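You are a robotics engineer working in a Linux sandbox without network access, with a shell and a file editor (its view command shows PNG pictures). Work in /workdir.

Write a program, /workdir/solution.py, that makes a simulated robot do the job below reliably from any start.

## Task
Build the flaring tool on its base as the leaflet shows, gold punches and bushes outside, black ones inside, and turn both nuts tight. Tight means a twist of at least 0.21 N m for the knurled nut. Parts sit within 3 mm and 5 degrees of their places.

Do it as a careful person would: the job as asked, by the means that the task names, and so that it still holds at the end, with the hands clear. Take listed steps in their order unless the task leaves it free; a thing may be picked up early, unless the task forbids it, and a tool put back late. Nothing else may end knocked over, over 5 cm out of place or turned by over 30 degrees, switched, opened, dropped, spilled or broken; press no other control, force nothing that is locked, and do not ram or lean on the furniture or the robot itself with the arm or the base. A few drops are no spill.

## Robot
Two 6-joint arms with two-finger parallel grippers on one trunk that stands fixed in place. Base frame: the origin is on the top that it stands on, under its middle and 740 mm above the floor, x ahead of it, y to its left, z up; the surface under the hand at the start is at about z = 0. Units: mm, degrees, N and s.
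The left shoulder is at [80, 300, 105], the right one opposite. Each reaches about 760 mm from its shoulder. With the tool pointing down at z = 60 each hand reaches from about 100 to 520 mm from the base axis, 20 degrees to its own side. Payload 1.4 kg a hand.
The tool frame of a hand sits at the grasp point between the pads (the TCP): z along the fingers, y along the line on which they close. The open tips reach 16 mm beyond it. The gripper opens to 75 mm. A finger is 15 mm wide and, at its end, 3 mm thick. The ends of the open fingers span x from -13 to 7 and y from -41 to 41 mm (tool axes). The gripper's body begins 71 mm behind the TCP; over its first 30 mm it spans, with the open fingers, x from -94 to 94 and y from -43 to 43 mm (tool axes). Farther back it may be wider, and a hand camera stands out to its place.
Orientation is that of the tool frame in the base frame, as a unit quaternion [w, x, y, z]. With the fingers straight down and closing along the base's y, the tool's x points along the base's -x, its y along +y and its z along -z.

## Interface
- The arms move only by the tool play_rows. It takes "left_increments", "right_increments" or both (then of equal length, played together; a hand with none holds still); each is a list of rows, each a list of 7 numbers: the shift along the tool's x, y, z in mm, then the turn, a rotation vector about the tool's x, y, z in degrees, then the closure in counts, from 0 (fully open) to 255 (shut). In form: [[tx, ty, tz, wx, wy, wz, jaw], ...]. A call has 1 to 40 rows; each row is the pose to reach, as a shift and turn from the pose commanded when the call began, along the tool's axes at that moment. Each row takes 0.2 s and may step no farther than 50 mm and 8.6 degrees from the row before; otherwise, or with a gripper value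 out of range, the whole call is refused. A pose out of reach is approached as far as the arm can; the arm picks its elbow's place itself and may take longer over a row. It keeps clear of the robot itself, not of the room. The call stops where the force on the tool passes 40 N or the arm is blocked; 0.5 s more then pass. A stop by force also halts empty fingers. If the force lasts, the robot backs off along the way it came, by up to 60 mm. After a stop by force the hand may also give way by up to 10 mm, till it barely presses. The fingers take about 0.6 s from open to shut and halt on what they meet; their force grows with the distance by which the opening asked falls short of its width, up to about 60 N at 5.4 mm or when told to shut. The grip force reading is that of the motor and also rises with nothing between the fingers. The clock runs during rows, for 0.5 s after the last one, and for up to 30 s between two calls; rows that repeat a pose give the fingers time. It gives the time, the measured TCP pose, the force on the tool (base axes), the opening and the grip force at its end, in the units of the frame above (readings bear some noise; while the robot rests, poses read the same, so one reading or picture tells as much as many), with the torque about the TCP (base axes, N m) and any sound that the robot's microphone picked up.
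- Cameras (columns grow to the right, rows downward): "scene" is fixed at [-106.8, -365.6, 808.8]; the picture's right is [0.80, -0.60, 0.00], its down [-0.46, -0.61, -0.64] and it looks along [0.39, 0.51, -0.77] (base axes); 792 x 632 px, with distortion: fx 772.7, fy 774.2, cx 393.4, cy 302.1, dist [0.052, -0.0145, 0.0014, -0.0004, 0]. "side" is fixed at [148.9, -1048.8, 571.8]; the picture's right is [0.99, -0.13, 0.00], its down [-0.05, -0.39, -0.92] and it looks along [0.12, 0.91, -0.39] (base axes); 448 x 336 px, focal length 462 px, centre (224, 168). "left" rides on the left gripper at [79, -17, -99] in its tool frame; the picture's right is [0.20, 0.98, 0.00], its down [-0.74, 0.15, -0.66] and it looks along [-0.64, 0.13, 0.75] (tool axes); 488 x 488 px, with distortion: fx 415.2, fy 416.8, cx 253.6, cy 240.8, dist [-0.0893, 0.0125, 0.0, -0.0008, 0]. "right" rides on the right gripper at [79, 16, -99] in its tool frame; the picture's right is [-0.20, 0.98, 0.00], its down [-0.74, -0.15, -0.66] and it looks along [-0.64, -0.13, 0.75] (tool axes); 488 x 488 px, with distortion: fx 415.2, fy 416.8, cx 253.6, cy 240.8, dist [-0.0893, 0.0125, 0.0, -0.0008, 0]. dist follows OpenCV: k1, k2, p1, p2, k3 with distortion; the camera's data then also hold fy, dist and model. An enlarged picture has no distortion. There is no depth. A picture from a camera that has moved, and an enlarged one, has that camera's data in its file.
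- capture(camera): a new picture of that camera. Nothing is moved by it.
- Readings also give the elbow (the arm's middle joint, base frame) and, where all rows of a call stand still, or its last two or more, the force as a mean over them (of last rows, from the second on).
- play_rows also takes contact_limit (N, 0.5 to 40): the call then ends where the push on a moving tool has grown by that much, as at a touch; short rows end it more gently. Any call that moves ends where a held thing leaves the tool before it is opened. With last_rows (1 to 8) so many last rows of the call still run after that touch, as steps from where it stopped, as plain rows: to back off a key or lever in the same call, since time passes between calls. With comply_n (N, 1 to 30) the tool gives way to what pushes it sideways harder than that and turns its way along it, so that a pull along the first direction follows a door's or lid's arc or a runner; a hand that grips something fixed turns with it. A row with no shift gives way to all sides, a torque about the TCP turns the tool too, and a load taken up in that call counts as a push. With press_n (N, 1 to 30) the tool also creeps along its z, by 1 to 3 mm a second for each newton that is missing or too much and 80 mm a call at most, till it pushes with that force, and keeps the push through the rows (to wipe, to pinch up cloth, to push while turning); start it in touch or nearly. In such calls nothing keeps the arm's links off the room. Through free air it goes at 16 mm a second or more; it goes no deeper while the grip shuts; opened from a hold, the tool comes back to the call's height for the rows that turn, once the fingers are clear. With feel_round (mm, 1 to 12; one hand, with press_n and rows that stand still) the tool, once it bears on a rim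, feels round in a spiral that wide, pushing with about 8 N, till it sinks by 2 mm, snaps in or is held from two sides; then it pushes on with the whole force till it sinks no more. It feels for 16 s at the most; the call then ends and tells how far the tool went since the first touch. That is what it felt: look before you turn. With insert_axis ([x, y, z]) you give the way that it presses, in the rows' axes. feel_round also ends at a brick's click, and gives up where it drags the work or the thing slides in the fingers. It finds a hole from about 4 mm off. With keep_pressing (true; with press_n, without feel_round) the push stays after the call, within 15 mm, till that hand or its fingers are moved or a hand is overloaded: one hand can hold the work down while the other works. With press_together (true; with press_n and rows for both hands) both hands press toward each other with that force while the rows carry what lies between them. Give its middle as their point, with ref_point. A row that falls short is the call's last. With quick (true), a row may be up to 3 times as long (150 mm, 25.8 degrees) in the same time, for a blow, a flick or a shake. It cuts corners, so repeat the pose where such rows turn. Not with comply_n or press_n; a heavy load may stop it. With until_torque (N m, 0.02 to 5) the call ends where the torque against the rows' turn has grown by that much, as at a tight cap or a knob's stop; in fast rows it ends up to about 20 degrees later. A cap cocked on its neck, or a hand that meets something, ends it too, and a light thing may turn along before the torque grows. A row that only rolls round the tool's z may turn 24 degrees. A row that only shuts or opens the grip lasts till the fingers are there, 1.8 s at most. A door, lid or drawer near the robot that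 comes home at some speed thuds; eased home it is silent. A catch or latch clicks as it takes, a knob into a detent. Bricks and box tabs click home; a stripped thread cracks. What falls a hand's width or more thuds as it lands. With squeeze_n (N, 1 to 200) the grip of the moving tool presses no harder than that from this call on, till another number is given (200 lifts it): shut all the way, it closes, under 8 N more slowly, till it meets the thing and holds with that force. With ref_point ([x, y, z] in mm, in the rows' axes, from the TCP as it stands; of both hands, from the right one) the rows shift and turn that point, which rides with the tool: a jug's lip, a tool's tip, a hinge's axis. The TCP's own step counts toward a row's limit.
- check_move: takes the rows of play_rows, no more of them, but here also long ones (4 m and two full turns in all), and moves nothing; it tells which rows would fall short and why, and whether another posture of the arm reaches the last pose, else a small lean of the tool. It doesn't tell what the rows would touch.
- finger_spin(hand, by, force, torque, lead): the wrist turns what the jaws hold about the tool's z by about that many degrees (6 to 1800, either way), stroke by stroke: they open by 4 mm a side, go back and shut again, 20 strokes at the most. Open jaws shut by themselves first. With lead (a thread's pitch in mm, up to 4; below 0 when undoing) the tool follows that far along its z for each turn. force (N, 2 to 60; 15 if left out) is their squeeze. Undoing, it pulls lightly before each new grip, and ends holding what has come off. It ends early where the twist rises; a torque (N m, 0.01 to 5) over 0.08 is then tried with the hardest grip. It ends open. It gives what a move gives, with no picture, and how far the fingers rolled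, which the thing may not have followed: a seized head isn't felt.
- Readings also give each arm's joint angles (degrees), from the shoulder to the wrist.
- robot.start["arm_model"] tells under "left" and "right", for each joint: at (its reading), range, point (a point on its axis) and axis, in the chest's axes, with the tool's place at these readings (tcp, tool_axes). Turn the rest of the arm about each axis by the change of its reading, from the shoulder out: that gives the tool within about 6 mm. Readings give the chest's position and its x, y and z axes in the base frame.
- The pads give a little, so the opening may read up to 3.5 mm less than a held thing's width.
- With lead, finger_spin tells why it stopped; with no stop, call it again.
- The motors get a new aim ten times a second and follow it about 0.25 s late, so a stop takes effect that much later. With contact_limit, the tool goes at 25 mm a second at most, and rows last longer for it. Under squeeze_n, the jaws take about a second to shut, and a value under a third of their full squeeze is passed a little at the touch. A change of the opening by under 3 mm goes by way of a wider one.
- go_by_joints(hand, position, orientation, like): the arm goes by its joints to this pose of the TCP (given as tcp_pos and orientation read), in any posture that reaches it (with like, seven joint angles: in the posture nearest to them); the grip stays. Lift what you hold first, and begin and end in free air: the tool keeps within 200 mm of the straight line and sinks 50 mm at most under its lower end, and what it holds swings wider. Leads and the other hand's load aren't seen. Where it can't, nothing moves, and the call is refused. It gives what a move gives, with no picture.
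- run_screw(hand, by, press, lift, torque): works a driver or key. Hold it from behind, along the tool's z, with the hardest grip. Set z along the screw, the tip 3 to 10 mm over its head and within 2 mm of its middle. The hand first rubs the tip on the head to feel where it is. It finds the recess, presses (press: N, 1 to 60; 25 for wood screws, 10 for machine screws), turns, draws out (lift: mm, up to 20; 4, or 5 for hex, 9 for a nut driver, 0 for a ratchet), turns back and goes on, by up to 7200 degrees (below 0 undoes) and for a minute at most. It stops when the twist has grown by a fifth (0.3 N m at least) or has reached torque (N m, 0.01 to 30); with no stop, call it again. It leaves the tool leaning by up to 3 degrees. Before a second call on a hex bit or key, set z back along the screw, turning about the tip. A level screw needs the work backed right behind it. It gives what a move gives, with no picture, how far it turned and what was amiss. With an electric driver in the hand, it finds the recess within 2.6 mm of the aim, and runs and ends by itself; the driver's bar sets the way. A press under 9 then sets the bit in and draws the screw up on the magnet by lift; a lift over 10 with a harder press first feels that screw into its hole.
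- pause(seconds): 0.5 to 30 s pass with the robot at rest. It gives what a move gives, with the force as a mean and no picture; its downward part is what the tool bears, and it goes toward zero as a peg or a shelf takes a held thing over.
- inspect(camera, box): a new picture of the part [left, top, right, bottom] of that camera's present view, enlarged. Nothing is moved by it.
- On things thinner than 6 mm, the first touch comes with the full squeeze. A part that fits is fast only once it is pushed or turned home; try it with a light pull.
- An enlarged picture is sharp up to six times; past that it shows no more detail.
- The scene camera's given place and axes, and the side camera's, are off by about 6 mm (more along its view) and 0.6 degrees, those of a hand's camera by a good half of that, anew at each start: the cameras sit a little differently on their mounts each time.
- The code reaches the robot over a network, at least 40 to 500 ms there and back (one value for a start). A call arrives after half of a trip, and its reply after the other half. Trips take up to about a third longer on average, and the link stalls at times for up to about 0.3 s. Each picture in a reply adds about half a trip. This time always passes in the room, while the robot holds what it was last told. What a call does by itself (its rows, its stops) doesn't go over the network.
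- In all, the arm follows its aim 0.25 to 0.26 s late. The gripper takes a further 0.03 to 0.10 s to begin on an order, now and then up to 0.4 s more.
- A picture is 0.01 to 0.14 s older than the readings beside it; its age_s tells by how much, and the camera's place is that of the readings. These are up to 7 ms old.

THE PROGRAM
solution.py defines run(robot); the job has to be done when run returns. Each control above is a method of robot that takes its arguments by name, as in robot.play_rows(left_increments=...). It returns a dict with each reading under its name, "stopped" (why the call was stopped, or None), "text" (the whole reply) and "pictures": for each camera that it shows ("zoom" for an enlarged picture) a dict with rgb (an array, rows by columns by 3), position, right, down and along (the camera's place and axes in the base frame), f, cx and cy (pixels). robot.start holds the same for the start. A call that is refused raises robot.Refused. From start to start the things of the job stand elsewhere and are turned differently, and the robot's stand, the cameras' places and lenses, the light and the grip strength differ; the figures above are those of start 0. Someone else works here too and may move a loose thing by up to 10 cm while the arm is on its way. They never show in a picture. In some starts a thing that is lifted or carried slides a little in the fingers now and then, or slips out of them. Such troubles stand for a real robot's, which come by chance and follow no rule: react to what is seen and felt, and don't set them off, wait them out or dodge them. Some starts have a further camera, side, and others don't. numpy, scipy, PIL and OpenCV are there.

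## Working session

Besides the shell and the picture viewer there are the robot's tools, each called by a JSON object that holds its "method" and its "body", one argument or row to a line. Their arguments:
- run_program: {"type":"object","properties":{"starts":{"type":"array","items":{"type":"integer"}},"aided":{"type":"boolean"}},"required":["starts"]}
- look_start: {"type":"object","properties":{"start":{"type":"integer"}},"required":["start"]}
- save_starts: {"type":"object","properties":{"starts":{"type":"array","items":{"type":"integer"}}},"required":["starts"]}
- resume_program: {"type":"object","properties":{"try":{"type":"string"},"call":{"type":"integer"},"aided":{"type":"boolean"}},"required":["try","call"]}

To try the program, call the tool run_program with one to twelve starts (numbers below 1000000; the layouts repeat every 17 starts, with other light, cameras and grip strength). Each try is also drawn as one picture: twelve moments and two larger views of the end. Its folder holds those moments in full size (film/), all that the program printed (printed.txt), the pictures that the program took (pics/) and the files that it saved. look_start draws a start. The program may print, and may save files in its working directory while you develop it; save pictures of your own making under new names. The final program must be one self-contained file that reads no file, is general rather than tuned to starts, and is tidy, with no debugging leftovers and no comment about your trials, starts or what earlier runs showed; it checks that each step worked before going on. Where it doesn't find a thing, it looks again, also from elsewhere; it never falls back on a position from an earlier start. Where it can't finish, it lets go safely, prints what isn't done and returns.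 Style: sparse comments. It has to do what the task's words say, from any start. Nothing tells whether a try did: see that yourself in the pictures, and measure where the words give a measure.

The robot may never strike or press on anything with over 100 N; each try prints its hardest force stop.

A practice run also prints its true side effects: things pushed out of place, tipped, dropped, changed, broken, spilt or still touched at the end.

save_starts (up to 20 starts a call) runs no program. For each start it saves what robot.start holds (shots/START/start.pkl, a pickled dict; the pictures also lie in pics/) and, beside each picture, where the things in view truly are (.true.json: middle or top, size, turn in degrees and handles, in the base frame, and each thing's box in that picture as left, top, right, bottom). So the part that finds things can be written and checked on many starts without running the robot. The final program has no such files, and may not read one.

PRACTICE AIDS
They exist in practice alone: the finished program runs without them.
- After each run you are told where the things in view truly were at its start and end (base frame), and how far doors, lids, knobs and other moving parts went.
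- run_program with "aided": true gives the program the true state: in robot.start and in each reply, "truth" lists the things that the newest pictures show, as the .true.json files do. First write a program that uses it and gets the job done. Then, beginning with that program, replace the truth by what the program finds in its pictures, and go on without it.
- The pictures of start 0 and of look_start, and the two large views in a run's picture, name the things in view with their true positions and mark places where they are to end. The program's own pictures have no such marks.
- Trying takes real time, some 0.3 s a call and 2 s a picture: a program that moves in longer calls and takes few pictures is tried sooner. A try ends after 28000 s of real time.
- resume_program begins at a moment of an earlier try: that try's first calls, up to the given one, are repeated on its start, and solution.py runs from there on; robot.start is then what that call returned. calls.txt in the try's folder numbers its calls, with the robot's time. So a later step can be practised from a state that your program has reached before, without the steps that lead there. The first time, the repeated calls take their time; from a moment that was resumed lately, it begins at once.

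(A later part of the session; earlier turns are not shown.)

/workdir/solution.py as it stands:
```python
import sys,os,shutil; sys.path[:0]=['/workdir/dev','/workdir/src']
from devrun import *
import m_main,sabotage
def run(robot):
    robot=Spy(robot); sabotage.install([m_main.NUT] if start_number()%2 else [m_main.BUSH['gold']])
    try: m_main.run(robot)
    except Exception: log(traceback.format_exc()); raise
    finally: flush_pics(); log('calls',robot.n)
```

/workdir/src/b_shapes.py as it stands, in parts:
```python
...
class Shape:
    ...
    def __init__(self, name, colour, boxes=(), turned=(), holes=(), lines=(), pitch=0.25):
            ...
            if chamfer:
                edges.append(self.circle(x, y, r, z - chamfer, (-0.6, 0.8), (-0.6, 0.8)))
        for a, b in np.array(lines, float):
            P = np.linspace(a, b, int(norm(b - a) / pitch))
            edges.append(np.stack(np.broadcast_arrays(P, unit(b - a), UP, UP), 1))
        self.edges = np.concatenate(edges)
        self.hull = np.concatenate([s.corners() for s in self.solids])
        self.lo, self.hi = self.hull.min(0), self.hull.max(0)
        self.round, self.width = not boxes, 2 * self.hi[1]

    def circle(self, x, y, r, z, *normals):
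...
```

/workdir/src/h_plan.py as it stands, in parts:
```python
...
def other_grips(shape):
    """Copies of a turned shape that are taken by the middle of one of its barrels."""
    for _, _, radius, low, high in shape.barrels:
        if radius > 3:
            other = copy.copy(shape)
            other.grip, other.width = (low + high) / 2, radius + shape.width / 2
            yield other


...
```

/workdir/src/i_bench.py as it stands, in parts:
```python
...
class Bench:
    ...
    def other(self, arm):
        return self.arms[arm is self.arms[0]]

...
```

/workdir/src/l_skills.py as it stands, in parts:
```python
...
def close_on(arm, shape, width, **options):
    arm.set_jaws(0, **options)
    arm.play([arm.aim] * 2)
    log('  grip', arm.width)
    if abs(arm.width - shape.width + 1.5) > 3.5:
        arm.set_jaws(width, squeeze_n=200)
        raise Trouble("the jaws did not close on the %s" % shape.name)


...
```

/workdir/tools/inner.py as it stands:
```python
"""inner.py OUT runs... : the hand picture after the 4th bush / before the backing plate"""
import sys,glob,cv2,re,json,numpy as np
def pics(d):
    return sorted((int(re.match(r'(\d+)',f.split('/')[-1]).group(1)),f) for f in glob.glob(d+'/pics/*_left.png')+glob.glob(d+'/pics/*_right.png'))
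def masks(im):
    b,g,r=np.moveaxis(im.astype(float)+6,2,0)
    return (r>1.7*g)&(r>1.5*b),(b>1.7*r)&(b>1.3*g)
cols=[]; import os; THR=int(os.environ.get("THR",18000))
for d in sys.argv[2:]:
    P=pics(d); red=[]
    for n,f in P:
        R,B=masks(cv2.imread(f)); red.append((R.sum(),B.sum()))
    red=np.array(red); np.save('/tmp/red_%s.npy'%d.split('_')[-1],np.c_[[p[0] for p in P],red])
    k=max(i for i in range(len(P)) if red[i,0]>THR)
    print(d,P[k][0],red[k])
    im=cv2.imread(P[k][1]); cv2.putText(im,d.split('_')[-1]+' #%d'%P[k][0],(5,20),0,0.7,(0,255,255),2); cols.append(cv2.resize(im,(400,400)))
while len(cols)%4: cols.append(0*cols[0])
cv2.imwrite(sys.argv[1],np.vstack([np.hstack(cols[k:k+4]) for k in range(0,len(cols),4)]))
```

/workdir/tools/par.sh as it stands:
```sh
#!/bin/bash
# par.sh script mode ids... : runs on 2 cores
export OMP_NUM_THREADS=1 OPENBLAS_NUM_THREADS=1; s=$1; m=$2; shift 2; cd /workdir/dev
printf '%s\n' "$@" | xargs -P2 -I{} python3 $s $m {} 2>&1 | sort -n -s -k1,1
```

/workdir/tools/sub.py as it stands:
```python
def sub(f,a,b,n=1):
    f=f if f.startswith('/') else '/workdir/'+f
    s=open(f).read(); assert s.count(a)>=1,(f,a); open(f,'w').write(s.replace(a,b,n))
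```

{"method": "run_program", "body": {
  "starts": [2,3]
}}

```text
start 2: the program ran to its end; ended at 1784 s after 1092 calls; force stops 0; side effects: none; picture: runs/039_start2/film.png
truly, at the start (base frame, mm): tool base middle [369.0, 121.0, 58.0], turned -90.0 degrees; die plate middle [318.0, -160.0, 17.0], turned 147.0 degrees; punch plate middle [455.0, -233.0, 29.0], turned -84.0 degrees; backing plate middle [540.0, -224.0, 26.0], turned -84.0 degrees; gold die bush middle [291.0, 474.0, 34.0], turned -82.0 degrees; gold punch middle [254.0, -7.0, 5.0], turned -137.0 degrees; black die bush middle [306.0, 371.0, 34.0], turned -82.0 degrees; black punch middle [635.0, 454.0, 5.0], turned 143.0 degrees; black die bush middle [313.0, 320.0, 34.0], turned -82.0 degrees; black punch middle [442.0, 217.0, 5.0], turned 12.0 degrees; gold die bush middle [298.0, 423.0, 34.0], turned -82.0 degrees; gold punch middle [239.0, 108.0, 5.0], turned -168.0 degrees; dowel pin middle [440.0, 261.0, 20.0], turned 117.0 degrees; brass collar middle [401.0, 438.0, 40.0], turned -82.0 degrees; die spring middle [453.0, 445.0, 54.0], turned -82.0 degrees; dowel pin middle [491.0, 233.0, 20.0], turned -115.0 degrees
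truly, at the end (base frame, mm): tool base middle [207.0, 78.0, 58.0], turned -153.0 degrees; die plate middle [207.0, 77.0, 29.0], turned -153.0 degrees; punch plate middle [207.0, 78.0, 77.0], turned -153.0 degrees; backing plate middle [207.0, 77.0, 98.0], turned 27.0 degrees; brass collar middle [278.0, 114.0, 27.0], turned -138.0 degrees; die spring middle [278.0, 114.0, 51.0], turned -154.0 degrees; brass collar middle [135.0, 41.0, 27.0], turned 56.0 degrees; die spring middle [136.0, 41.0, 51.0], turned -168.0 degrees; knurled nut middle [278.0, 114.0, 110.0], turned -161.0 degrees; knurled nut middle [135.0, 41.0, 109.0], turned 73.0 degrees; tool parts block middle [379.0, 409.0, 21.0], turned -82.0 degrees; tool plate rest middle [455.0, -233.0, 11.0], turned -84.0 degrees
Setback at 555 s: the gold bush is not where it was
Done: the tool is built and both nuts are tight.

start 3: the program ran to its end; ended at 1736 s after 1040 calls; force stops 0; side effects: none; picture: runs/039_start3/film.png
truly, at the start (base frame, mm): tool base middle [436.0, 155.0, 58.0], turned 75.0 degrees; die plate middle [190.0, -168.0, 7.0], turned -171.0 degrees; punch plate middle [178.0, 71.0, 7.0], turned 25.0 degrees; backing plate middle [459.0, -186.0, 26.0], turned -95.0 degrees; gold die bush middle [267.0, 508.0, 34.0], turned -90.0 degrees; gold punch middle [370.0, 288.0, 5.0], turned -93.0 degrees; black die bush middle [267.0, 404.0, 34.0], turned -90.0 degrees; black punch middle [282.0, 187.0, 5.0], turned -38.0 degrees; black die bush middle [267.0, 352.0, 34.0], turned -90.0 degrees; black punch middle [233.0, 175.0, 5.0], turned -166.0 degrees; gold die bush middle [267.0, 456.0, 34.0], turned -90.0 degrees; gold punch middle [484.0, 525.0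, 5.0], turned -152.0 degrees; dowel pin middle [188.0, 420.0, 20.0], turned -2.0 degrees; brass collar middle [371.0, 456.0, 40.0], turned -90.0 degrees; die spring middle [423.0, 456.0, 54.0], turned -90.0 degrees; dowel pin middle [241.0, 271.0, 20.0], turned 165.0 degrees
truly, at the end (base frame, mm): tool base middle [233.0, 17.0, 58.0], turned 36.0 degrees; die plate middle [233.0, 17.0, 29.0], turned -144.0 degrees; punch plate middle [233.0, 17.0, 77.0], turned -144.0 degrees; backing plate middle [233.0, 17.0, 98.0], turned -144.0 degrees; dowel pin middle [192.0, -12.0, 26.0], turned -71.0 degrees; brass collar middle [298.0, 63.0, 27.0], turned -159.0 degrees; die spring middle [298.0, 63.0, 51.0], turned -159.0 degrees; dowel pin middle [274.0, 46.0, 26.0], turned 21.0 degrees; brass collar middle [168.0, -30.0, 27.0], turned 36.0 degrees; die spring middle [168.0, -30.0, 51.0], turned -174.0 degrees; knurled nut middle [298.0, 63.0, 109.0], turned 110.0 degrees; knurled nut middle [168.0, -30.0, 111.0], turned -170.0 degrees; tool parts block middle [345.0, 430.0, 21.0], turned -90.0 degrees; tool plate rest middle [373.0, -178.0, 11.0], turned -95.0 degrees
Done: the tool is built and both nuts are tight.
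```

```bash
cd /workdir; pkill -f t_dry; cat /tmp/dry_dead.txt | cut -c1-260; for r in 2 3; do grep -E "SABOT|SETBACK|== (gold bush|nut)|STOP.*block" runs/039_start$r/log.txt | cut -c1-200; tail -2 runs/039_start$r/log.txt; done; python3 tools/build.py /workdir/solution.py; wc solution.py
```

```text
111 t 70 107 210 moves 4 Setback at 163 s: no arm can take the dowel | Setback at 168 s: no arm can take the dowel | Setback at 171 s: no arm can take the dowel | Setback at 173 s: no arm can take the dowel | Setback at 176 s: no arm can take the dowel | Setba
121 t 1654 464 750 moves 18 Setback at 686 s: no arm can take the black punch | Setback at 688 s: no arm can take the black punch | Setback at 691 s: no arm can take the black punch | Setback at 693 s: no arm can take the black punch | Setback at 696 s: no arm
123 t 222 957 1625 moves 30 Done: the tool is built and both nuts are tight. | 
129 t 147 656 1226 moves 21 Done: the tool is built and both nuts are tight. | 
144 t 696 444 696 moves 17 Setback at 632 s: no arm can take the black punch | Setback at 634 s: no arm can take the black punch | Setback at 637 s: no arm can take the black punch | Setback at 639 s: no arm can take the black punch | Setback at 642 s: no arm 
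147 t 124 701 1319 moves 24 Done: the tool is built and both nuts are tight. | 
148 t 258 82 145 moves 3 Setback at 98 s: no arm can take the dowel | Setback at 101 s: no arm can take the dowel | Setback at 104 s: no arm can take the dowel | Setback at 106 s: no arm can take the dowel | Setback at 109 s: no arm can take the dowel | Setbac
 256  266 SABOTAGE gold bush 70 18.5
 256  266 == gold bush left [299.8 474.8  33.5] [380.  175.    4.7] 3 [  0.   0.  13.  -0. -20.   0.]
 307  302 SABOTAGE none
 307  302 SABOTAGE end [(array([307.6, 423.4,  33.5]), np.float64(0.0)), (array([361.3, 174.9,   8. ]), np.float64(69.93843119425543))]
 493  504 == gold bush left [307.6 423.4  33.5] seat 2 [-0.  0. 13. -0. 10. -0.]
 543  540 == gold bush right [361.3 174.9   8. ] seat 7 [  0.   0.  13.  -0. -25.  -0.]
 558  555 SETBACK the gold bush is not where it was
 645  614 == gold bush left [437.4 175.8   6.7] [380.  150.    5.1] 2 [  0.   0.  11.  -0. -70.  -0.]
 686  665 == gold bush left [378.9 163.8   6.5] seat 24 [ 0. -0. 11. -0. 50.  0.]
1465 1267 == nut left [477.2 345.3  43. ] seat 2 [ 0.  0. 11. -0. 20.  0.]
1506 1302 == nut left [453.8 499.5  43. ] seat 3 [ 0.  0. 11.  0. 25. -0.]
2850 1777   nuts [(np.float64(101.7), np.float64(-1.0), True), (np.float64(102.5), np.float64(-0.5), True)]
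2855 1784 calls 1092
 242  269 SABOTAGE nut 90 10.5
 242  269 == nut left [420.3 353.2  43. ] [405.  150.   15.6] 6 [ -0.  -0.  11.  -0. -50.   0.]
 292  305 SABOTAGE nut 180 2.5
 292  305 == nut right [404.1 157.8  16.1] [ 430. -375.   16.] 21 [   6.1   -0.    18.1   -0.  -130.     0. ]
 308  341 SABOTAGE trouble the jaws did not close on the nut
 352  382 SABOTAGE end [(array([402.5, 160.4,  16.3]), np.float64(89.53470771008601)), (array([420.8, 509.2,  43. ]), np.float64(0.0))]
 516  562 == gold bush left [264.7 457.6  33.5] seat 2 [ 0.  0. 13. -0. -0. -0.]
 559  594 == gold bush left [264.8 509.6  33.5] seat 2 [-0. -0. 13. -0. 10.  0.]
1252 1161 == nut left [402.5 160.4  16.3] seat 10 [ -0.   0.  11.  -0. -40.   0.]
1308 1213 == nut left [420.8 509.2  43. ] seat 3 [-0.  0.  7.  0. 10. -0.]
2748 1729   nuts [(np.float64(102.9), np.float64(1.6), True), (np.float64(102.3), np.float64(-1.0), True)]
2754 1736 calls 1040
2449 lines; long: []
unused: []
twice: []
  2448  15098 115721 solution.py
```

```bash
cd /workdir; grep -A14 "SABOTAGE nut 180" runs/039_start3/log.txt | grep -E "grip|at |crept" | cut -c1-160; PYTHONPATH=tools python3 - <<'EOF'
from sub import sub
sub('src/h_plan.py', '''(low + high) / 2, radius + shape.width / 2''', '''(low + high) / 2, min(2 * radius + 2, shape.width)''')
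EOF
tools/par.sh t_rescue.py x a d; python3 tools/build.py /workdir/solution.py; cp solution.py old/built_040.py; rm -rf old/src_040; cp -r src old/src_040; python3 -c "
import solution; print(solution.run)"; grep -n -E "log\(|checkpoint|resumed|open\(" solution.py; sed -n '/^def run/,$p' solution.py; diff <(cat old/built_037.py) solution.py | grep -c '^[<>]'; ps aux | grep -c "t_dry"
```

```text
 306  338   crept [ 0.2 -0.3  0.8  0.2  0.1 -0.1] [-0.3  0.2  0.1 -0.3 -0.2  0. ]
 306  338   at [ 0.2 -0.3  0.8  0.2  0.1 -0.1]
 308  340   grip 30.1
 352  382 == dowel left [186.5 421.8  20. ] seat 2 [-0.  0.  3.  0. -0. -0.]
a [np.int64(795), np.int64(775), 520] [('black punch', 49)]
  rescue left 12 grip 21.75 21.84 lean 135.0 tilt 45.0 NoneType 4 0
   spot [ 224.7 -100.     9.3] tilt 100.0 tool tilt 35.0 1
  fetch right 5 grip 35 23.84 lean 65.0 tilt 18.0 Seat 1 0
d [np.int64(725), np.int64(815), 520] [('rack', 55)]
  rescue right 10 grip 2.5 34.8 lean 135.0 tilt 45.0 NoneType 3 1
   spot [ 386.8 -446.1   16.8] tilt 100.0 tool tilt 36.0 1
  fetch right 6 grip 10.5 43.2 lean 85.0 tilt 15.0 Seat 0 0
2449 lines; long: []
unused: []
twice: []
<function run at 0x7f801e0a3f60>
999:        c = np.log((cv2.GaussianBlur(view.rgb.astype(np.float32), (0, 0), 0.9) + 4) / (view.white + 4))
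def run(robot):
    bench, steps = Bench(robot), assembly_steps()
    nuts = steps[-1]

    def finish():
        fill(bench, nuts)
        tighten(bench, nuts)

    try:
        persist(bench, lambda: bench.surveyed or survey(bench))
        persist(bench, lambda: bring_near(bench))
        for seats in steps[:-1]:
            persist(bench, lambda: fill(bench, seats), seats)
        persist(bench, finish, nuts)
        print("Done: the tool is built and both nuts are tight.")
    except Trouble as trouble:
        undone = [seat.shape.name for seats in steps for seat in seats if not seat.thing]
        print("Not done (%s). Not fitted: %s. Nuts not tight: %d."
              % (trouble, ", ".join(undone) or "none", sum(not seat.tight for seat in nuts)))
    finally:
        leave(bench)
131
1
```

```bash
cd /workdir; PYTHONPATH=tools python3 - <<'EOF'
from sub import sub
sub('src/h_plan.py', '''other.grip, other.width = (low + high) / 2, min(2 * radius + 2, shape.width)''', '''other.grip, other.least_width = (low + high) / 2, 2 * radius''')
sub('src/b_shapes.py', '''        self.round, self.width = not boxes, 2 * self.hi[1]
''', '''        self.round = not boxes
        self.width = self.least_width = 2 * self.hi[1]
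''')
sub('src/l_skills.py', '''    if abs(arm.width - shape.width + 1.5) > 3.5:''', '''    if not shape.least_width - 5 <= arm.width <= shape.width + 2:''')
EOF
grep -n "\.width *=" src/*.py; tools/par.sh t_rescue.py x a b; tools/par.sh t_dry.py x 16 8; python3 tools/build.py /workdir/solution.py; cp solution.py old/built_040.py; rm -rf old/src_040; cp -r src old/src_040; python3 -c "
import solution; print(solution.run)"
```

```text
src/b_shapes.py:46:        self.width = self.least_width = 2 * self.hi[1]
a [np.int64(795), np.int64(775), 520] [('black punch', 49)]
  rescue left 12 grip 21.75 23.84 lean 135.0 tilt 45.0 NoneType 4 0
   spot [ 224.7 -100.     9.3] tilt 100.0 tool tilt 35.0 1
  fetch right 5 grip 35 23.84 lean 65.0 tilt 18.0 Seat 1 0
b [np.int64(785), np.int64(665), 520] [('leaflet', 15), ('black punch', 44)]
  rescue left 9 grip 21.75 23.84 lean 110.0 tilt 27.0 NoneType 5 4
   spot [164.9 -67.2   4.9] tilt 83.0 tool tilt 27.0 0
  fetch right 3 grip 35 23.84 lean 65.0 tilt 18.0 Seat 1 0
8 t 56 667 1283 moves 22 Done: the tool is built and both nuts are tight. | 
16 t 57 650 1213 moves 21 Done: the tool is built and both nuts are tight. | 
2450 lines; long: []
unused: []
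twice: []
<function run at 0x7fe6b9463f60>
```

{"method": "run_program", "body": {
  "starts": [148,152,136,137,138,139,140,141]
}}

```text
start 148: the program ran to its end; ended at 2046 s after 1087 calls; force stops 0; side effects: none; picture: runs/040_start148/film.png
truly, at the start (base frame, mm): tool base middle [467.0, -40.0, 58.0], turned -77.0 degrees; die plate middle [201.0, -268.0, 7.0], turned -83.0 degrees; punch plate middle [395.0, -330.0, 29.0], turned -110.0 degrees; backing plate middle [475.0, -360.0, 26.0], turned -110.0 degrees; gold die bush middle [303.0, 332.0, 34.0], turned -93.0 degrees; gold punch middle [597.0, 264.0, 5.0], turned 61.0 degrees; black die bush middle [298.0, 228.0, 34.0], turned -93.0 degrees; black punch middle [202.0, 152.0, 5.0], turned 118.0 degrees; black die bush middle [295.0, 176.0, 34.0], turned -93.0 degrees; black punch middle [537.0, 177.0, 5.0], turned 128.0 degrees; gold die bush middle [300.0, 280.0, 34.0], turned -93.0 degrees; gold punch middle [391.0, 385.0, 5.0], turned 94.0 degrees; dowel pin middle [302.0, 407.0, 20.0], turned 135.0 degrees; brass collar middle [404.0, 275.0, 40.0], turned -93.0 degrees; die spring middle [456.0, 272.0, 54.0], turned -93.0 degrees; dowel pin middle [342.0, -118.0, 20.0], turned 161.0 degrees
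truly, at the end (base frame, mm): tool base middle [208.0, 7.0, 58.0], turned -37.0 degrees; die plate middle [208.0, 7.0, 29.0], turned 143.0 degrees; punch plate middle [208.0, 7.0, 77.0], turned 143.0 degrees; backing plate middle [208.0, 7.0, 98.0], turned -37.0 degrees; black punch middle [199.0, 14.0, 74.0], turned -49.0 degrees; black punch middle [217.0, 0.0, 74.0], turned -26.0 degrees; brass collar middle [272.0, -41.0, 27.0], turned -142.0 degrees; die spring middle [144.0, 55.0, 51.0], turned -156.0 degrees; dowel pin middle [248.0, -23.0, 26.0], turned 93.0 degrees; brass collar middle [144.0, 55.0, 27.0], turned -141.0 degrees; die spring middle [272.0, -41.0, 51.0], turned -127.0 degrees; knurled nut middle [144.0, 55.0, 110.0], turned 103.0 degrees; knurled nut middle [272.0, -41.0, 110.0], turned -128.0 degrees; tool plate rest middle [395.0, -330.0, 11.0], turned -110.0 degrees; tool parts block middle [377.0, 250.0, 21.0], turned -93.0 degrees
Setback at 1134 s: the jaws did not close on the black punch
Setback at 1198 s: the black punch is not where it was
Done: the tool is built and both nuts are tight.

start 152: the program ran to its end; ended at 1611 s after 970 calls; force stops 0; side effects: none; picture: runs/040_start152/film.png
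truly, at the start (base frame, mm): tool base middle [255.0, 58.0, 58.0], turned -165.0 degrees; die plate middle [233.0, -246.0, 7.0], turned -99.0 degrees; punch plate middle [460.0, -231.0, 29.0], turned -91.0 degrees; backing plate middle [546.0, -233.0, 26.0], turned -91.0 degrees; gold die bush middle [324.0, 457.0, 34.0], turned -88.0 degrees; gold punch middle [427.0, 566.0, 5.0], turned 154.0 degrees; black die bush middle [329.0, 353.0, 34.0], turned -88.0 degrees; black punch middle [634.0, 442.0, 5.0], turned -139.0 degrees; black die bush middle [331.0, 301.0, 34.0], turned -88.0 degrees; black punch middle [411.0, 220.0, 5.0], turned -59.0 degrees; gold die bush middle [326.0, 405.0, 34.0], turned -88.0 degrees; gold punch middle [240.0, 221.0, 5.0], turned 92.0 degrees; dowel pin middle [541.0, 370.0, 20.0], turned -2.0 degrees; brass collar middle [430.0, 409.0, 40.0], turned -88.0 degrees; die spring middle [482.0, 412.0, 54.0], turned -88.0 degrees; dowel pin middle [225.0, 198.0, 20.0], turned 71.0 degrees
truly, at the end (base frame, mm): tool base middle [253.0, 78.0, 58.0], turned -152.0 degrees; die plate middle [253.0, 78.0, 29.0], turned -152.0 degrees; punch plate middle [252.0, 78.0, 77.0], turned -152.0 degrees; backing plate middle [252.0, 78.0, 98.0], turned -152.0 degrees; black punch middle [243.0, 73.0, 74.0], turned -6.0 degrees; gold punch middle [282.0, 93.0, 74.0], turned 79.0 degrees; dowel pin middle [209.0, 54.0, 26.0], turned 146.0 degrees; brass collar middle [323.0, 115.0, 27.0], turned -2.0 degrees; die spring middle [323.0, 115.0, 51.0], turned -137.0 degrees; dowel pin middle [297.0, 101.0, 26.0], turned -36.0 degrees; brass collar middle [182.0, 41.0, 27.0], turned -167.0 degrees; die spring middle [181.0, 41.0, 51.0], turned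 -152.0 degrees; knurled nut middle [323.0, 115.0, 110.0], turned 134.0 degrees; knurled nut middle [182.0, 41.0, 110.0], turned -136.0 degrees; tool parts block middle [406.0, 382.0, 21.0], turned -88.0 degrees; tool plate rest middle [460.0, -231.0, 11.0], turned -91.0 degrees
Done: the tool is built and both nuts are tight.

start 136: the program ran to its end; ended at 1780 s after 941 calls; force stops 0; side effects: none; picture: runs/040_start136/film.png
truly, at the start (base frame, mm): tool base middle [255.0, 111.0, 58.0], turned 150.0 degrees; die plate middle [218.0, -187.0, 7.0], turned -87.0 degrees; punch plate middle [448.0, 133.0, 7.0], turned -119.0 degrees; backing plate middle [509.0, -121.0, 26.0], turned -77.0 degrees; gold die bush middle [317.0, 458.0, 34.0], turned -90.0 degrees; gold punch middle [554.0, 218.0, 5.0], turned -71.0 degrees; black die bush middle [317.0, 354.0, 34.0], turned -90.0 degrees; black punch middle [231.0, 313.0, 5.0], turned -57.0 degrees; black die bush middle [317.0, 302.0, 34.0], turned -90.0 degrees; black punch middle [549.0, 372.0, 5.0], turned 14.0 degrees; gold die bush middle [317.0, 406.0, 34.0], turned -90.0 degrees; gold punch middle [339.0, 246.0, 5.0], turned -134.0 degrees; dowel pin middle [277.0, 246.0, 20.0], turned -29.0 degrees; brass collar middle [421.0, 406.0, 40.0], turned -90.0 degrees; die spring middle [473.0, 406.0, 54.0], turned -90.0 degrees; dowel pin middle [324.0, 510.0, 20.0], turned 60.0 degrees
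truly, at the end (base frame, mm): tool base middle [208.0, 93.0, 58.0], turned 172.0 degrees; die plate middle [209.0, 93.0, 29.0], turned 172.0 degrees; punch plate middle [208.0, 93.0, 77.0], turned 172.0 degrees; backing plate middle [208.0, 93.0, 98.0], turned 171.0 degrees; gold die bush middle [176.0, 98.0, 35.0], turned -159.0 degrees; gold punch middle [241.0, 88.0, 74.0], turned 3.0 degrees; black die bush middle [198.0, 95.0, 35.0], turned -142.0 degrees; black punch middle [219.0, 91.0, 74.0], turned 2.0 degrees; black die bush middle [220.0, 92.0, 35.0], turned -144.0 degrees; black punch middle [197.0, 94.0, 74.0], turned -38.0 degrees; gold die bush middle [241.0, 89.0, 35.0], turned 96.0 degrees; gold punch middle [175.0, 98.0, 74.0], turned -61.0 degrees; dowel pin middle [258.0, 86.0, 26.0], turned -155.0 degrees; brass collar middle [287.0, 81.0, 27.0], turned -143.0 degrees; die spring middle [129.0, 105.0, 51.0], turned -143.0 degrees; dowel pin middle [159.0, 101.0, 26.0], turned 93.0 degrees
Done: the tool is built and both nuts are tight.

start 137: the program ran to its end; ended at 2300 s after 1084 calls; force stops 0; side effects: none; picture: runs/040_start137/film.png
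truly, at the start (base frame, mm): tool base middle [467.0, -111.0, 58.0], turned -120.0 degrees; die plate middle [336.0, -173.0, 7.0], turned 95.0 degrees; punch plate middle [165.0, -409.0, 13.0], turned -106.0 degrees; backing plate middle [393.0, -467.0, 26.0], turned -112.0 degrees; gold die bush middle [317.0, 208.0, 34.0], turned -90.0 degrees; gold punch middle [224.0, 9.0, 5.0], turned 161.0 degrees; black die bush middle [317.0, 104.0, 34.0], turned -90.0 degrees; black punch middle [192.0, 135.0, 5.0], turned 92.0 degrees; black die bush middle [317.0, 52.0, 34.0], turned -90.0 degrees; black punch middle [134.0, -6.0, 5.0], turned 150.0 degrees; gold die bush middle [317.0, 156.0, 34.0], turned -90.0 degrees; gold punch middle [493.0, 312.0, 5.0], turned 143.0 degrees; dowel pin middle [267.0, 268.0, 20.0], turned 91.0 degrees; brass collar middle [421.0, 156.0, 40.0], turned -90.0 degrees; die spring middle [473.0, 156.0, 54.0], turned -90.0 degrees; dowel pin middle [263.0, 59.0, 20.0], turned -21.0 degrees
truly, at the end (base frame, mm): tool base middle [215.0, -73.0, 58.0], turned 167.0 degrees; die plate middle [215.0, -74.0, 29.0], turned -13.0 degrees; punch plate middle [215.0, -74.0, 77.0], turned 167.0 degrees; backing plate middle [215.0, -74.0, 98.0], turned -13.0 degrees; gold die bush middle [247.0, -81.0, 35.0], turned 122.0 degrees; gold punch middle [182.0, -67.0, 74.0], turned -54.0 degrees; black die bush middle [226.0, -76.0, 35.0], turned -117.0 degrees; black punch middle [225.0, -76.0, 74.0], turned 0.0 degrees; black die bush middle [204.0, -72.0, 35.0], turned -117.0 degrees; black punch middle [204.0, -71.0, 74.0], turned 22.0 degrees; gold die bush middle [183.0, -67.0, 35.0], turned -102.0 degrees; dowel pin middle [264.0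, -84.0, 26.0], turned -102.0 degrees; brass collar middle [137.0, -56.0, 27.0], turned -178.0 degrees; die spring middle [293.0, -91.0, 51.0], turned -133.0 degrees; dowel pin middle [166.0, -63.0, 26.0], turned 146.0 degrees; brass collar middle [293.0, -91.0, 27.0], turned -117.0 degrees
Setback at 1493 s: the right arm was stopped: stopped in row 1 (right hand): the held thing left the tool; the commanded pose is now the measured one
Done: the tool is built and both nuts are tight.

start 138: the program ran to its end; ended at 1970 s after 1068 calls; force stops 0; side effects: none; picture: runs/040_start138/film.png
truly, at the start (base frame, mm): tool base middle [369.0, 121.0, 58.0], turned -90.0 degrees; die plate middle [318.0, -160.0, 17.0], turned 147.0 degrees; punch plate middle [455.0, -233.0, 29.0], turned -84.0 degrees; backing plate middle [540.0, -224.0, 26.0], turned -84.0 degrees; gold die bush middle [291.0, 474.0, 34.0], turned -82.0 degrees; gold punch middle [254.0, -7.0, 5.0], turned -137.0 degrees; black die bush middle [306.0, 371.0, 34.0], turned -82.0 degrees; black punch middle [635.0, 454.0, 5.0], turned 143.0 degrees; black die bush middle [313.0, 320.0, 34.0], turned -82.0 degrees; black punch middle [442.0, 217.0, 5.0], turned 12.0 degrees; gold die bush middle [298.0, 423.0, 34.0], turned -82.0 degrees; gold punch middle [239.0, 108.0, 5.0], turned -168.0 degrees; dowel pin middle [440.0, 261.0, 20.0], turned 117.0 degrees; brass collar middle [401.0, 438.0, 40.0], turned -82.0 degrees; die spring middle [453.0, 445.0, 54.0], turned -82.0 degrees; dowel pin middle [491.0, 233.0, 20.0], turned -115.0 degrees
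truly, at the end (base frame, mm): tool base middle [205.0, 79.0, 58.0], turned -151.0 degrees; die plate middle [205.0, 79.0, 29.0], turned -151.0 degrees; punch plate middle [206.0, 79.0, 77.0], turned -151.0 degrees; backing plate middle [206.0, 78.0, 98.0], turned 29.0 degrees; brass collar middle [276.0, 117.0, 27.0], turned -151.0 degrees; die spring middle [276.0, 117.0, 51.0], turned -151.0 degrees; die spring middle [136.0, 40.0, 51.0], turned -166.0 degrees; knurled nut middle [276.0, 117.0, 110.0], turned 112.0 degrees; knurled nut middle [135.0, 40.0, 110.0], turned 165.0 degrees; tool parts block middle [379.0, 408.0, 21.0], turned -82.0 degrees; tool plate rest middle [455.0, -235.0, 11.0], turned -83.0 degrees
Setback at 1135 s: the black punch did not come up
Done: the tool is built and both nuts are tight.

start 139: the program ran to its end; ended at 1715 s after 955 calls; force stops 0; side effects: none; picture: runs/040_start139/film.png
truly, at the start (base frame, mm): tool base middle [436.0, 155.0, 58.0], turned 75.0 degrees; die plate middle [190.0, -168.0, 7.0], turned -171.0 degrees; punch plate middle [178.0, 71.0, 7.0], turned 25.0 degrees; backing plate middle [459.0, -186.0, 26.0], turned -95.0 degrees; gold die bush middle [267.0, 508.0, 34.0], turned -90.0 degrees; gold punch middle [370.0, 288.0, 5.0], turned -93.0 degrees; black die bush middle [267.0, 404.0, 34.0], turned -90.0 degrees; black punch middle [282.0, 187.0, 5.0], turned -38.0 degrees; black die bush middle [267.0, 352.0, 34.0], turned -90.0 degrees; black punch middle [233.0, 175.0, 5.0], turned -166.0 degrees; gold die bush middle [267.0, 456.0, 34.0], turned -90.0 degrees; gold punch middle [484.0, 525.0, 5.0], turned -152.0 degrees; dowel pin middle [188.0,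 420.0, 20.0], turned -2.0 degrees; brass collar middle [371.0, 456.0, 40.0], turned -90.0 degrees; die spring middle [423.0, 456.0, 54.0], turned -90.0 degrees; dowel pin middle [241.0, 271.0, 20.0], turned 165.0 degrees
truly, at the end (base frame, mm): tool base middle [232.0, 18.0, 58.0], turned 38.0 degrees; die plate middle [232.0, 18.0, 29.0], turned -142.0 degrees; punch plate middle [232.0, 17.0, 77.0], turned -142.0 degrees; backing plate middle [232.0, 18.0, 98.0], turned -142.0 degrees; gold punch middle [206.0, -3.0, 74.0], turned 96.0 degrees; black punch middle [241.0, 24.0, 74.0], turned -21.0 degrees; dowel pin middle [271.0, 48.0, 26.0], turned 169.0 degrees; brass collar middle [295.0, 66.0, 27.0], turned -157.0 degrees; die spring middle [295.0, 66.0, 51.0], turned -172.0 degrees; dowel pin middle [192.0, -13.0, 26.0], turned 160.0 degrees; brass collar middle [169.0, -31.0, 27.0], turned 38.0 degrees; die spring middle [168.0, -31.0, 51.0], turned -172.0 degrees; knurled nut middle [295.0, 66.0, 110.0], turned 180.0 degrees; knurled nut middle [169.0, -31.0, 110.0], turned 138.0 degrees; tool parts block middle [345.0, 430.0, 21.0], turned -90.0 degrees; tool plate rest middle [373.0, -178.0, 11.0], turned -95.0 degrees
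Done: the tool is built and both nuts are tight.

start 140: the program ran to its end; ended at 1635 s after 952 calls; force stops 0; side effects: none; picture: runs/040_start140/film.png
truly, at the start (base frame, mm): tool base middle [433.0, -166.0, 58.0], turned -2.0 degrees; die plate middle [189.0, -256.0, 13.0], turned -140.0 degrees; punch plate middle [278.0, -426.0, 19.0], turned 178.0 degrees; backing plate middle [414.0, -377.0, 26.0], turned -94.0 degrees; gold die bush middle [240.0, 212.0, 34.0], turned -88.0 degrees; gold punch middle [484.0, 43.0, 5.0], turned -179.0 degrees; black die bush middle [245.0, 108.0, 34.0], turned -88.0 degrees; black punch middle [486.0, -9.0, 5.0], turned 40.0 degrees; black die bush middle [247.0, 56.0, 34.0], turned -88.0 degrees; black punch middle [360.0, 355.0, 5.0], turned 56.0 degrees; gold die bush middle [243.0, 160.0, 34.0], turned -88.0 degrees; gold punch middle [444.0, -61.0, 5.0], turned -14.0 degrees; dowel pin middle [264.0, 330.0, 20.0], turned -19.0 degrees; brass collar middle [346.0, 164.0, 40.0], turned -88.0 degrees; die spring middle [398.0, 166.0, 54.0], turned -88.0 degrees; dowel pin middle [394.0, -2.0, 20.0], turned -59.0 degrees
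truly, at the end (base frame, mm): tool base middle [221.0, -97.0, 58.0], turned -19.0 degrees; die plate middle [221.0, -97.0, 29.0], turned -19.0 degrees; punch plate middle [221.0, -97.0, 77.0], turned 161.0 degrees; backing plate middle [221.0, -97.0, 98.0], turned -19.0 degrees; black punch middle [211.0, -93.0, 74.0], turned 71.0 degrees; brass collar middle [145.0, -71.0, 27.0], turned -139.0 degrees; die spring middle [146.0, -71.0, 51.0], turned -139.0 degrees; dowel pin middle [174.0, -81.0, 26.0], turned 116.0 degrees; brass collar middle [297.0, -123.0, 27.0], turned -94.0 degrees; die spring middle [297.0, -123.0, 51.0], turned -124.0 degrees; knurled nut middle [145.0, -71.0, 110.0], turned -112.0 degrees; knurled nut middle [297.0, -123.0, 109.0], turned 95.0 degrees; tool plate rest middle [329.0, -372.0, 11.0], turned -94.0 degrees; tool parts block middle [321.0, 137.0, 21.0], turned -88.0 degrees
Done: the tool is built and both nuts are tight.

start 141: the program ran to its end; ended at 1745 s after 1021 calls; force stops 0; side effects: none; picture: runs/040_start141/film.png
truly, at the start (base frame, mm): tool base middle [280.0, 42.0, 58.0], turned 177.0 degrees; die plate middle [286.0, -196.0, 7.0], turned 89.0 degrees; punch plate middle [399.0, -349.0, 29.0], turned -109.0 degrees; backing plate middle [481.0, -376.0, 26.0], turned -109.0 degrees; gold die bush middle [335.0, 347.0, 34.0], turned -90.0 degrees; gold punch middle [605.0, 444.0, 5.0], turned -145.0 degrees; black die bush middle [334.0, 243.0, 34.0], turned -90.0 degrees; black punch middle [136.0, 94.0, 5.0], turned -44.0 degrees; black die bush middle [334.0, 191.0, 34.0], turned -90.0 degrees; black punch middle [221.0, 197.0, 5.0], turned -127.0 degrees; gold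 die bush middle [334.0, 295.0, 34.0], turned -90.0 degrees; gold punch middle [557.0, 266.0, 5.0], turned -63.0 degrees; dowel pin middle [405.0, 136.0, 20.0], turned -83.0 degrees; brass collar middle [438.0, 294.0, 40.0], turned -90.0 degrees; die spring middle [490.0, 294.0, 54.0], turned -90.0 degrees; dowel pin middle [542.0, 334.0, 20.0], turned 133.0 degrees
truly, at the end (base frame, mm): tool base middle [202.0, -8.0, 58.0], turned -144.0 degrees; die plate middle [202.0, -8.0, 29.0], turned 36.0 degrees; punch plate middle [202.0, -8.0, 77.0], turned -144.0 degrees; backing plate middle [202.0, -8.0, 98.0], turned -144.0 degrees; black punch middle [193.0, -15.0, 74.0], turned -132.0 degrees; black punch middle [211.0, -2.0, 74.0], turned -110.0 degrees; dowel pin middle [242.0, 22.0, 26.0], turned 72.0 degrees; brass collar middle [137.0, -56.0, 27.0], turned -159.0 degrees; die spring middle [138.0, -56.0, 51.0], turned 171.0 degrees; brass collar middle [266.0, 39.0, 27.0], turned 96.0 degrees; die spring middle [266.0, 40.0, 51.0], turned -129.0 degrees; knurled nut middle [137.0, -55.0, 110.0], turned 145.0 degrees; knurled nut middle [266.0, 40.0, 110.0], turned -128.0 degrees; tool plate rest middle [399.0, -349.0, 11.0], turned -109.0 degrees; tool parts block middle [412.0, 268.0, 21.0], turned -90.0 degrees
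Done: the tool is built and both nuts are tight.
```

```bash
cd /workdir; R="040_start148 040_start152 040_start136 040_start137 040_start138 040_start139 040_start140 040_start141"; cat tools/ends.py | head -20; python3 tools/ends.py viz/e40.png $R; python3 tools/inner.py viz/i40.png $R; ls viz/e40* viz/i40*
```

```text
import sys,glob,cv2,numpy as np
ims=[]
for d in sys.argv[2:]:
    im=cv2.imread(sorted(glob.glob(d+'/film/*.png'))[-1]); im=cv2.resize(im,(495,395),interpolation=cv2.INTER_AREA)
    cv2.putText(im,d.split('_')[-1],(5,20),0,0.7,(0,255,255),2); ims.append(im)
while len(ims)%4: ims.append(0*ims[0])
cv2.imwrite(sys.argv[1],np.vstack([np.hstack(ims[k:k+4]) for k in range(0,len(ims),4)]))Traceback (most recent call last):
  File "/workdir/tools/ends.py", line 4, in <module>
    im=cv2.imread(sorted(glob.glob(d+'/film/*.png'))[-1]); im=cv2.resize(im,(495,395),interpolation=cv2.INTER_AREA)
                  ~~~~~~~~~~~~~~~~~~~~~~~~~~~~~~~~~~^^^^
IndexError: list index out of range
Traceback (most recent call last):
  File "/workdir/tools/inner.py", line 14, in <module>
    k=max(i for i in range(len(P)) if red[i,0]>THR)
ValueError: max() iterable argument is empty
ls: cannot access 'viz/e40*': No such file or directory
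ls: cannot access 'viz/i40*': No such file or directory
```

```bash
cd /workdir; R=$(for n in 148 152 136 137 138 139 140 141; do echo runs/040_start$n; done); python3 tools/ends.py viz/e40.png $R; python3 tools/inner.py viz/i40.png $R; ls viz/e40* viz/i40*
```

```text
runs/040_start148 824 [28744  4229]
runs/040_start152 720 [25485  1476]
runs/040_start136 690 [29805     0]
runs/040_start137 837 [24582   220]
runs/040_start138 821 [25636   148]
runs/040_start139 707 [26484  4905]
runs/040_start140 694 [21711     1]
runs/040_start141 777 [21434  6471]
viz/e40.png
viz/i40.png
```

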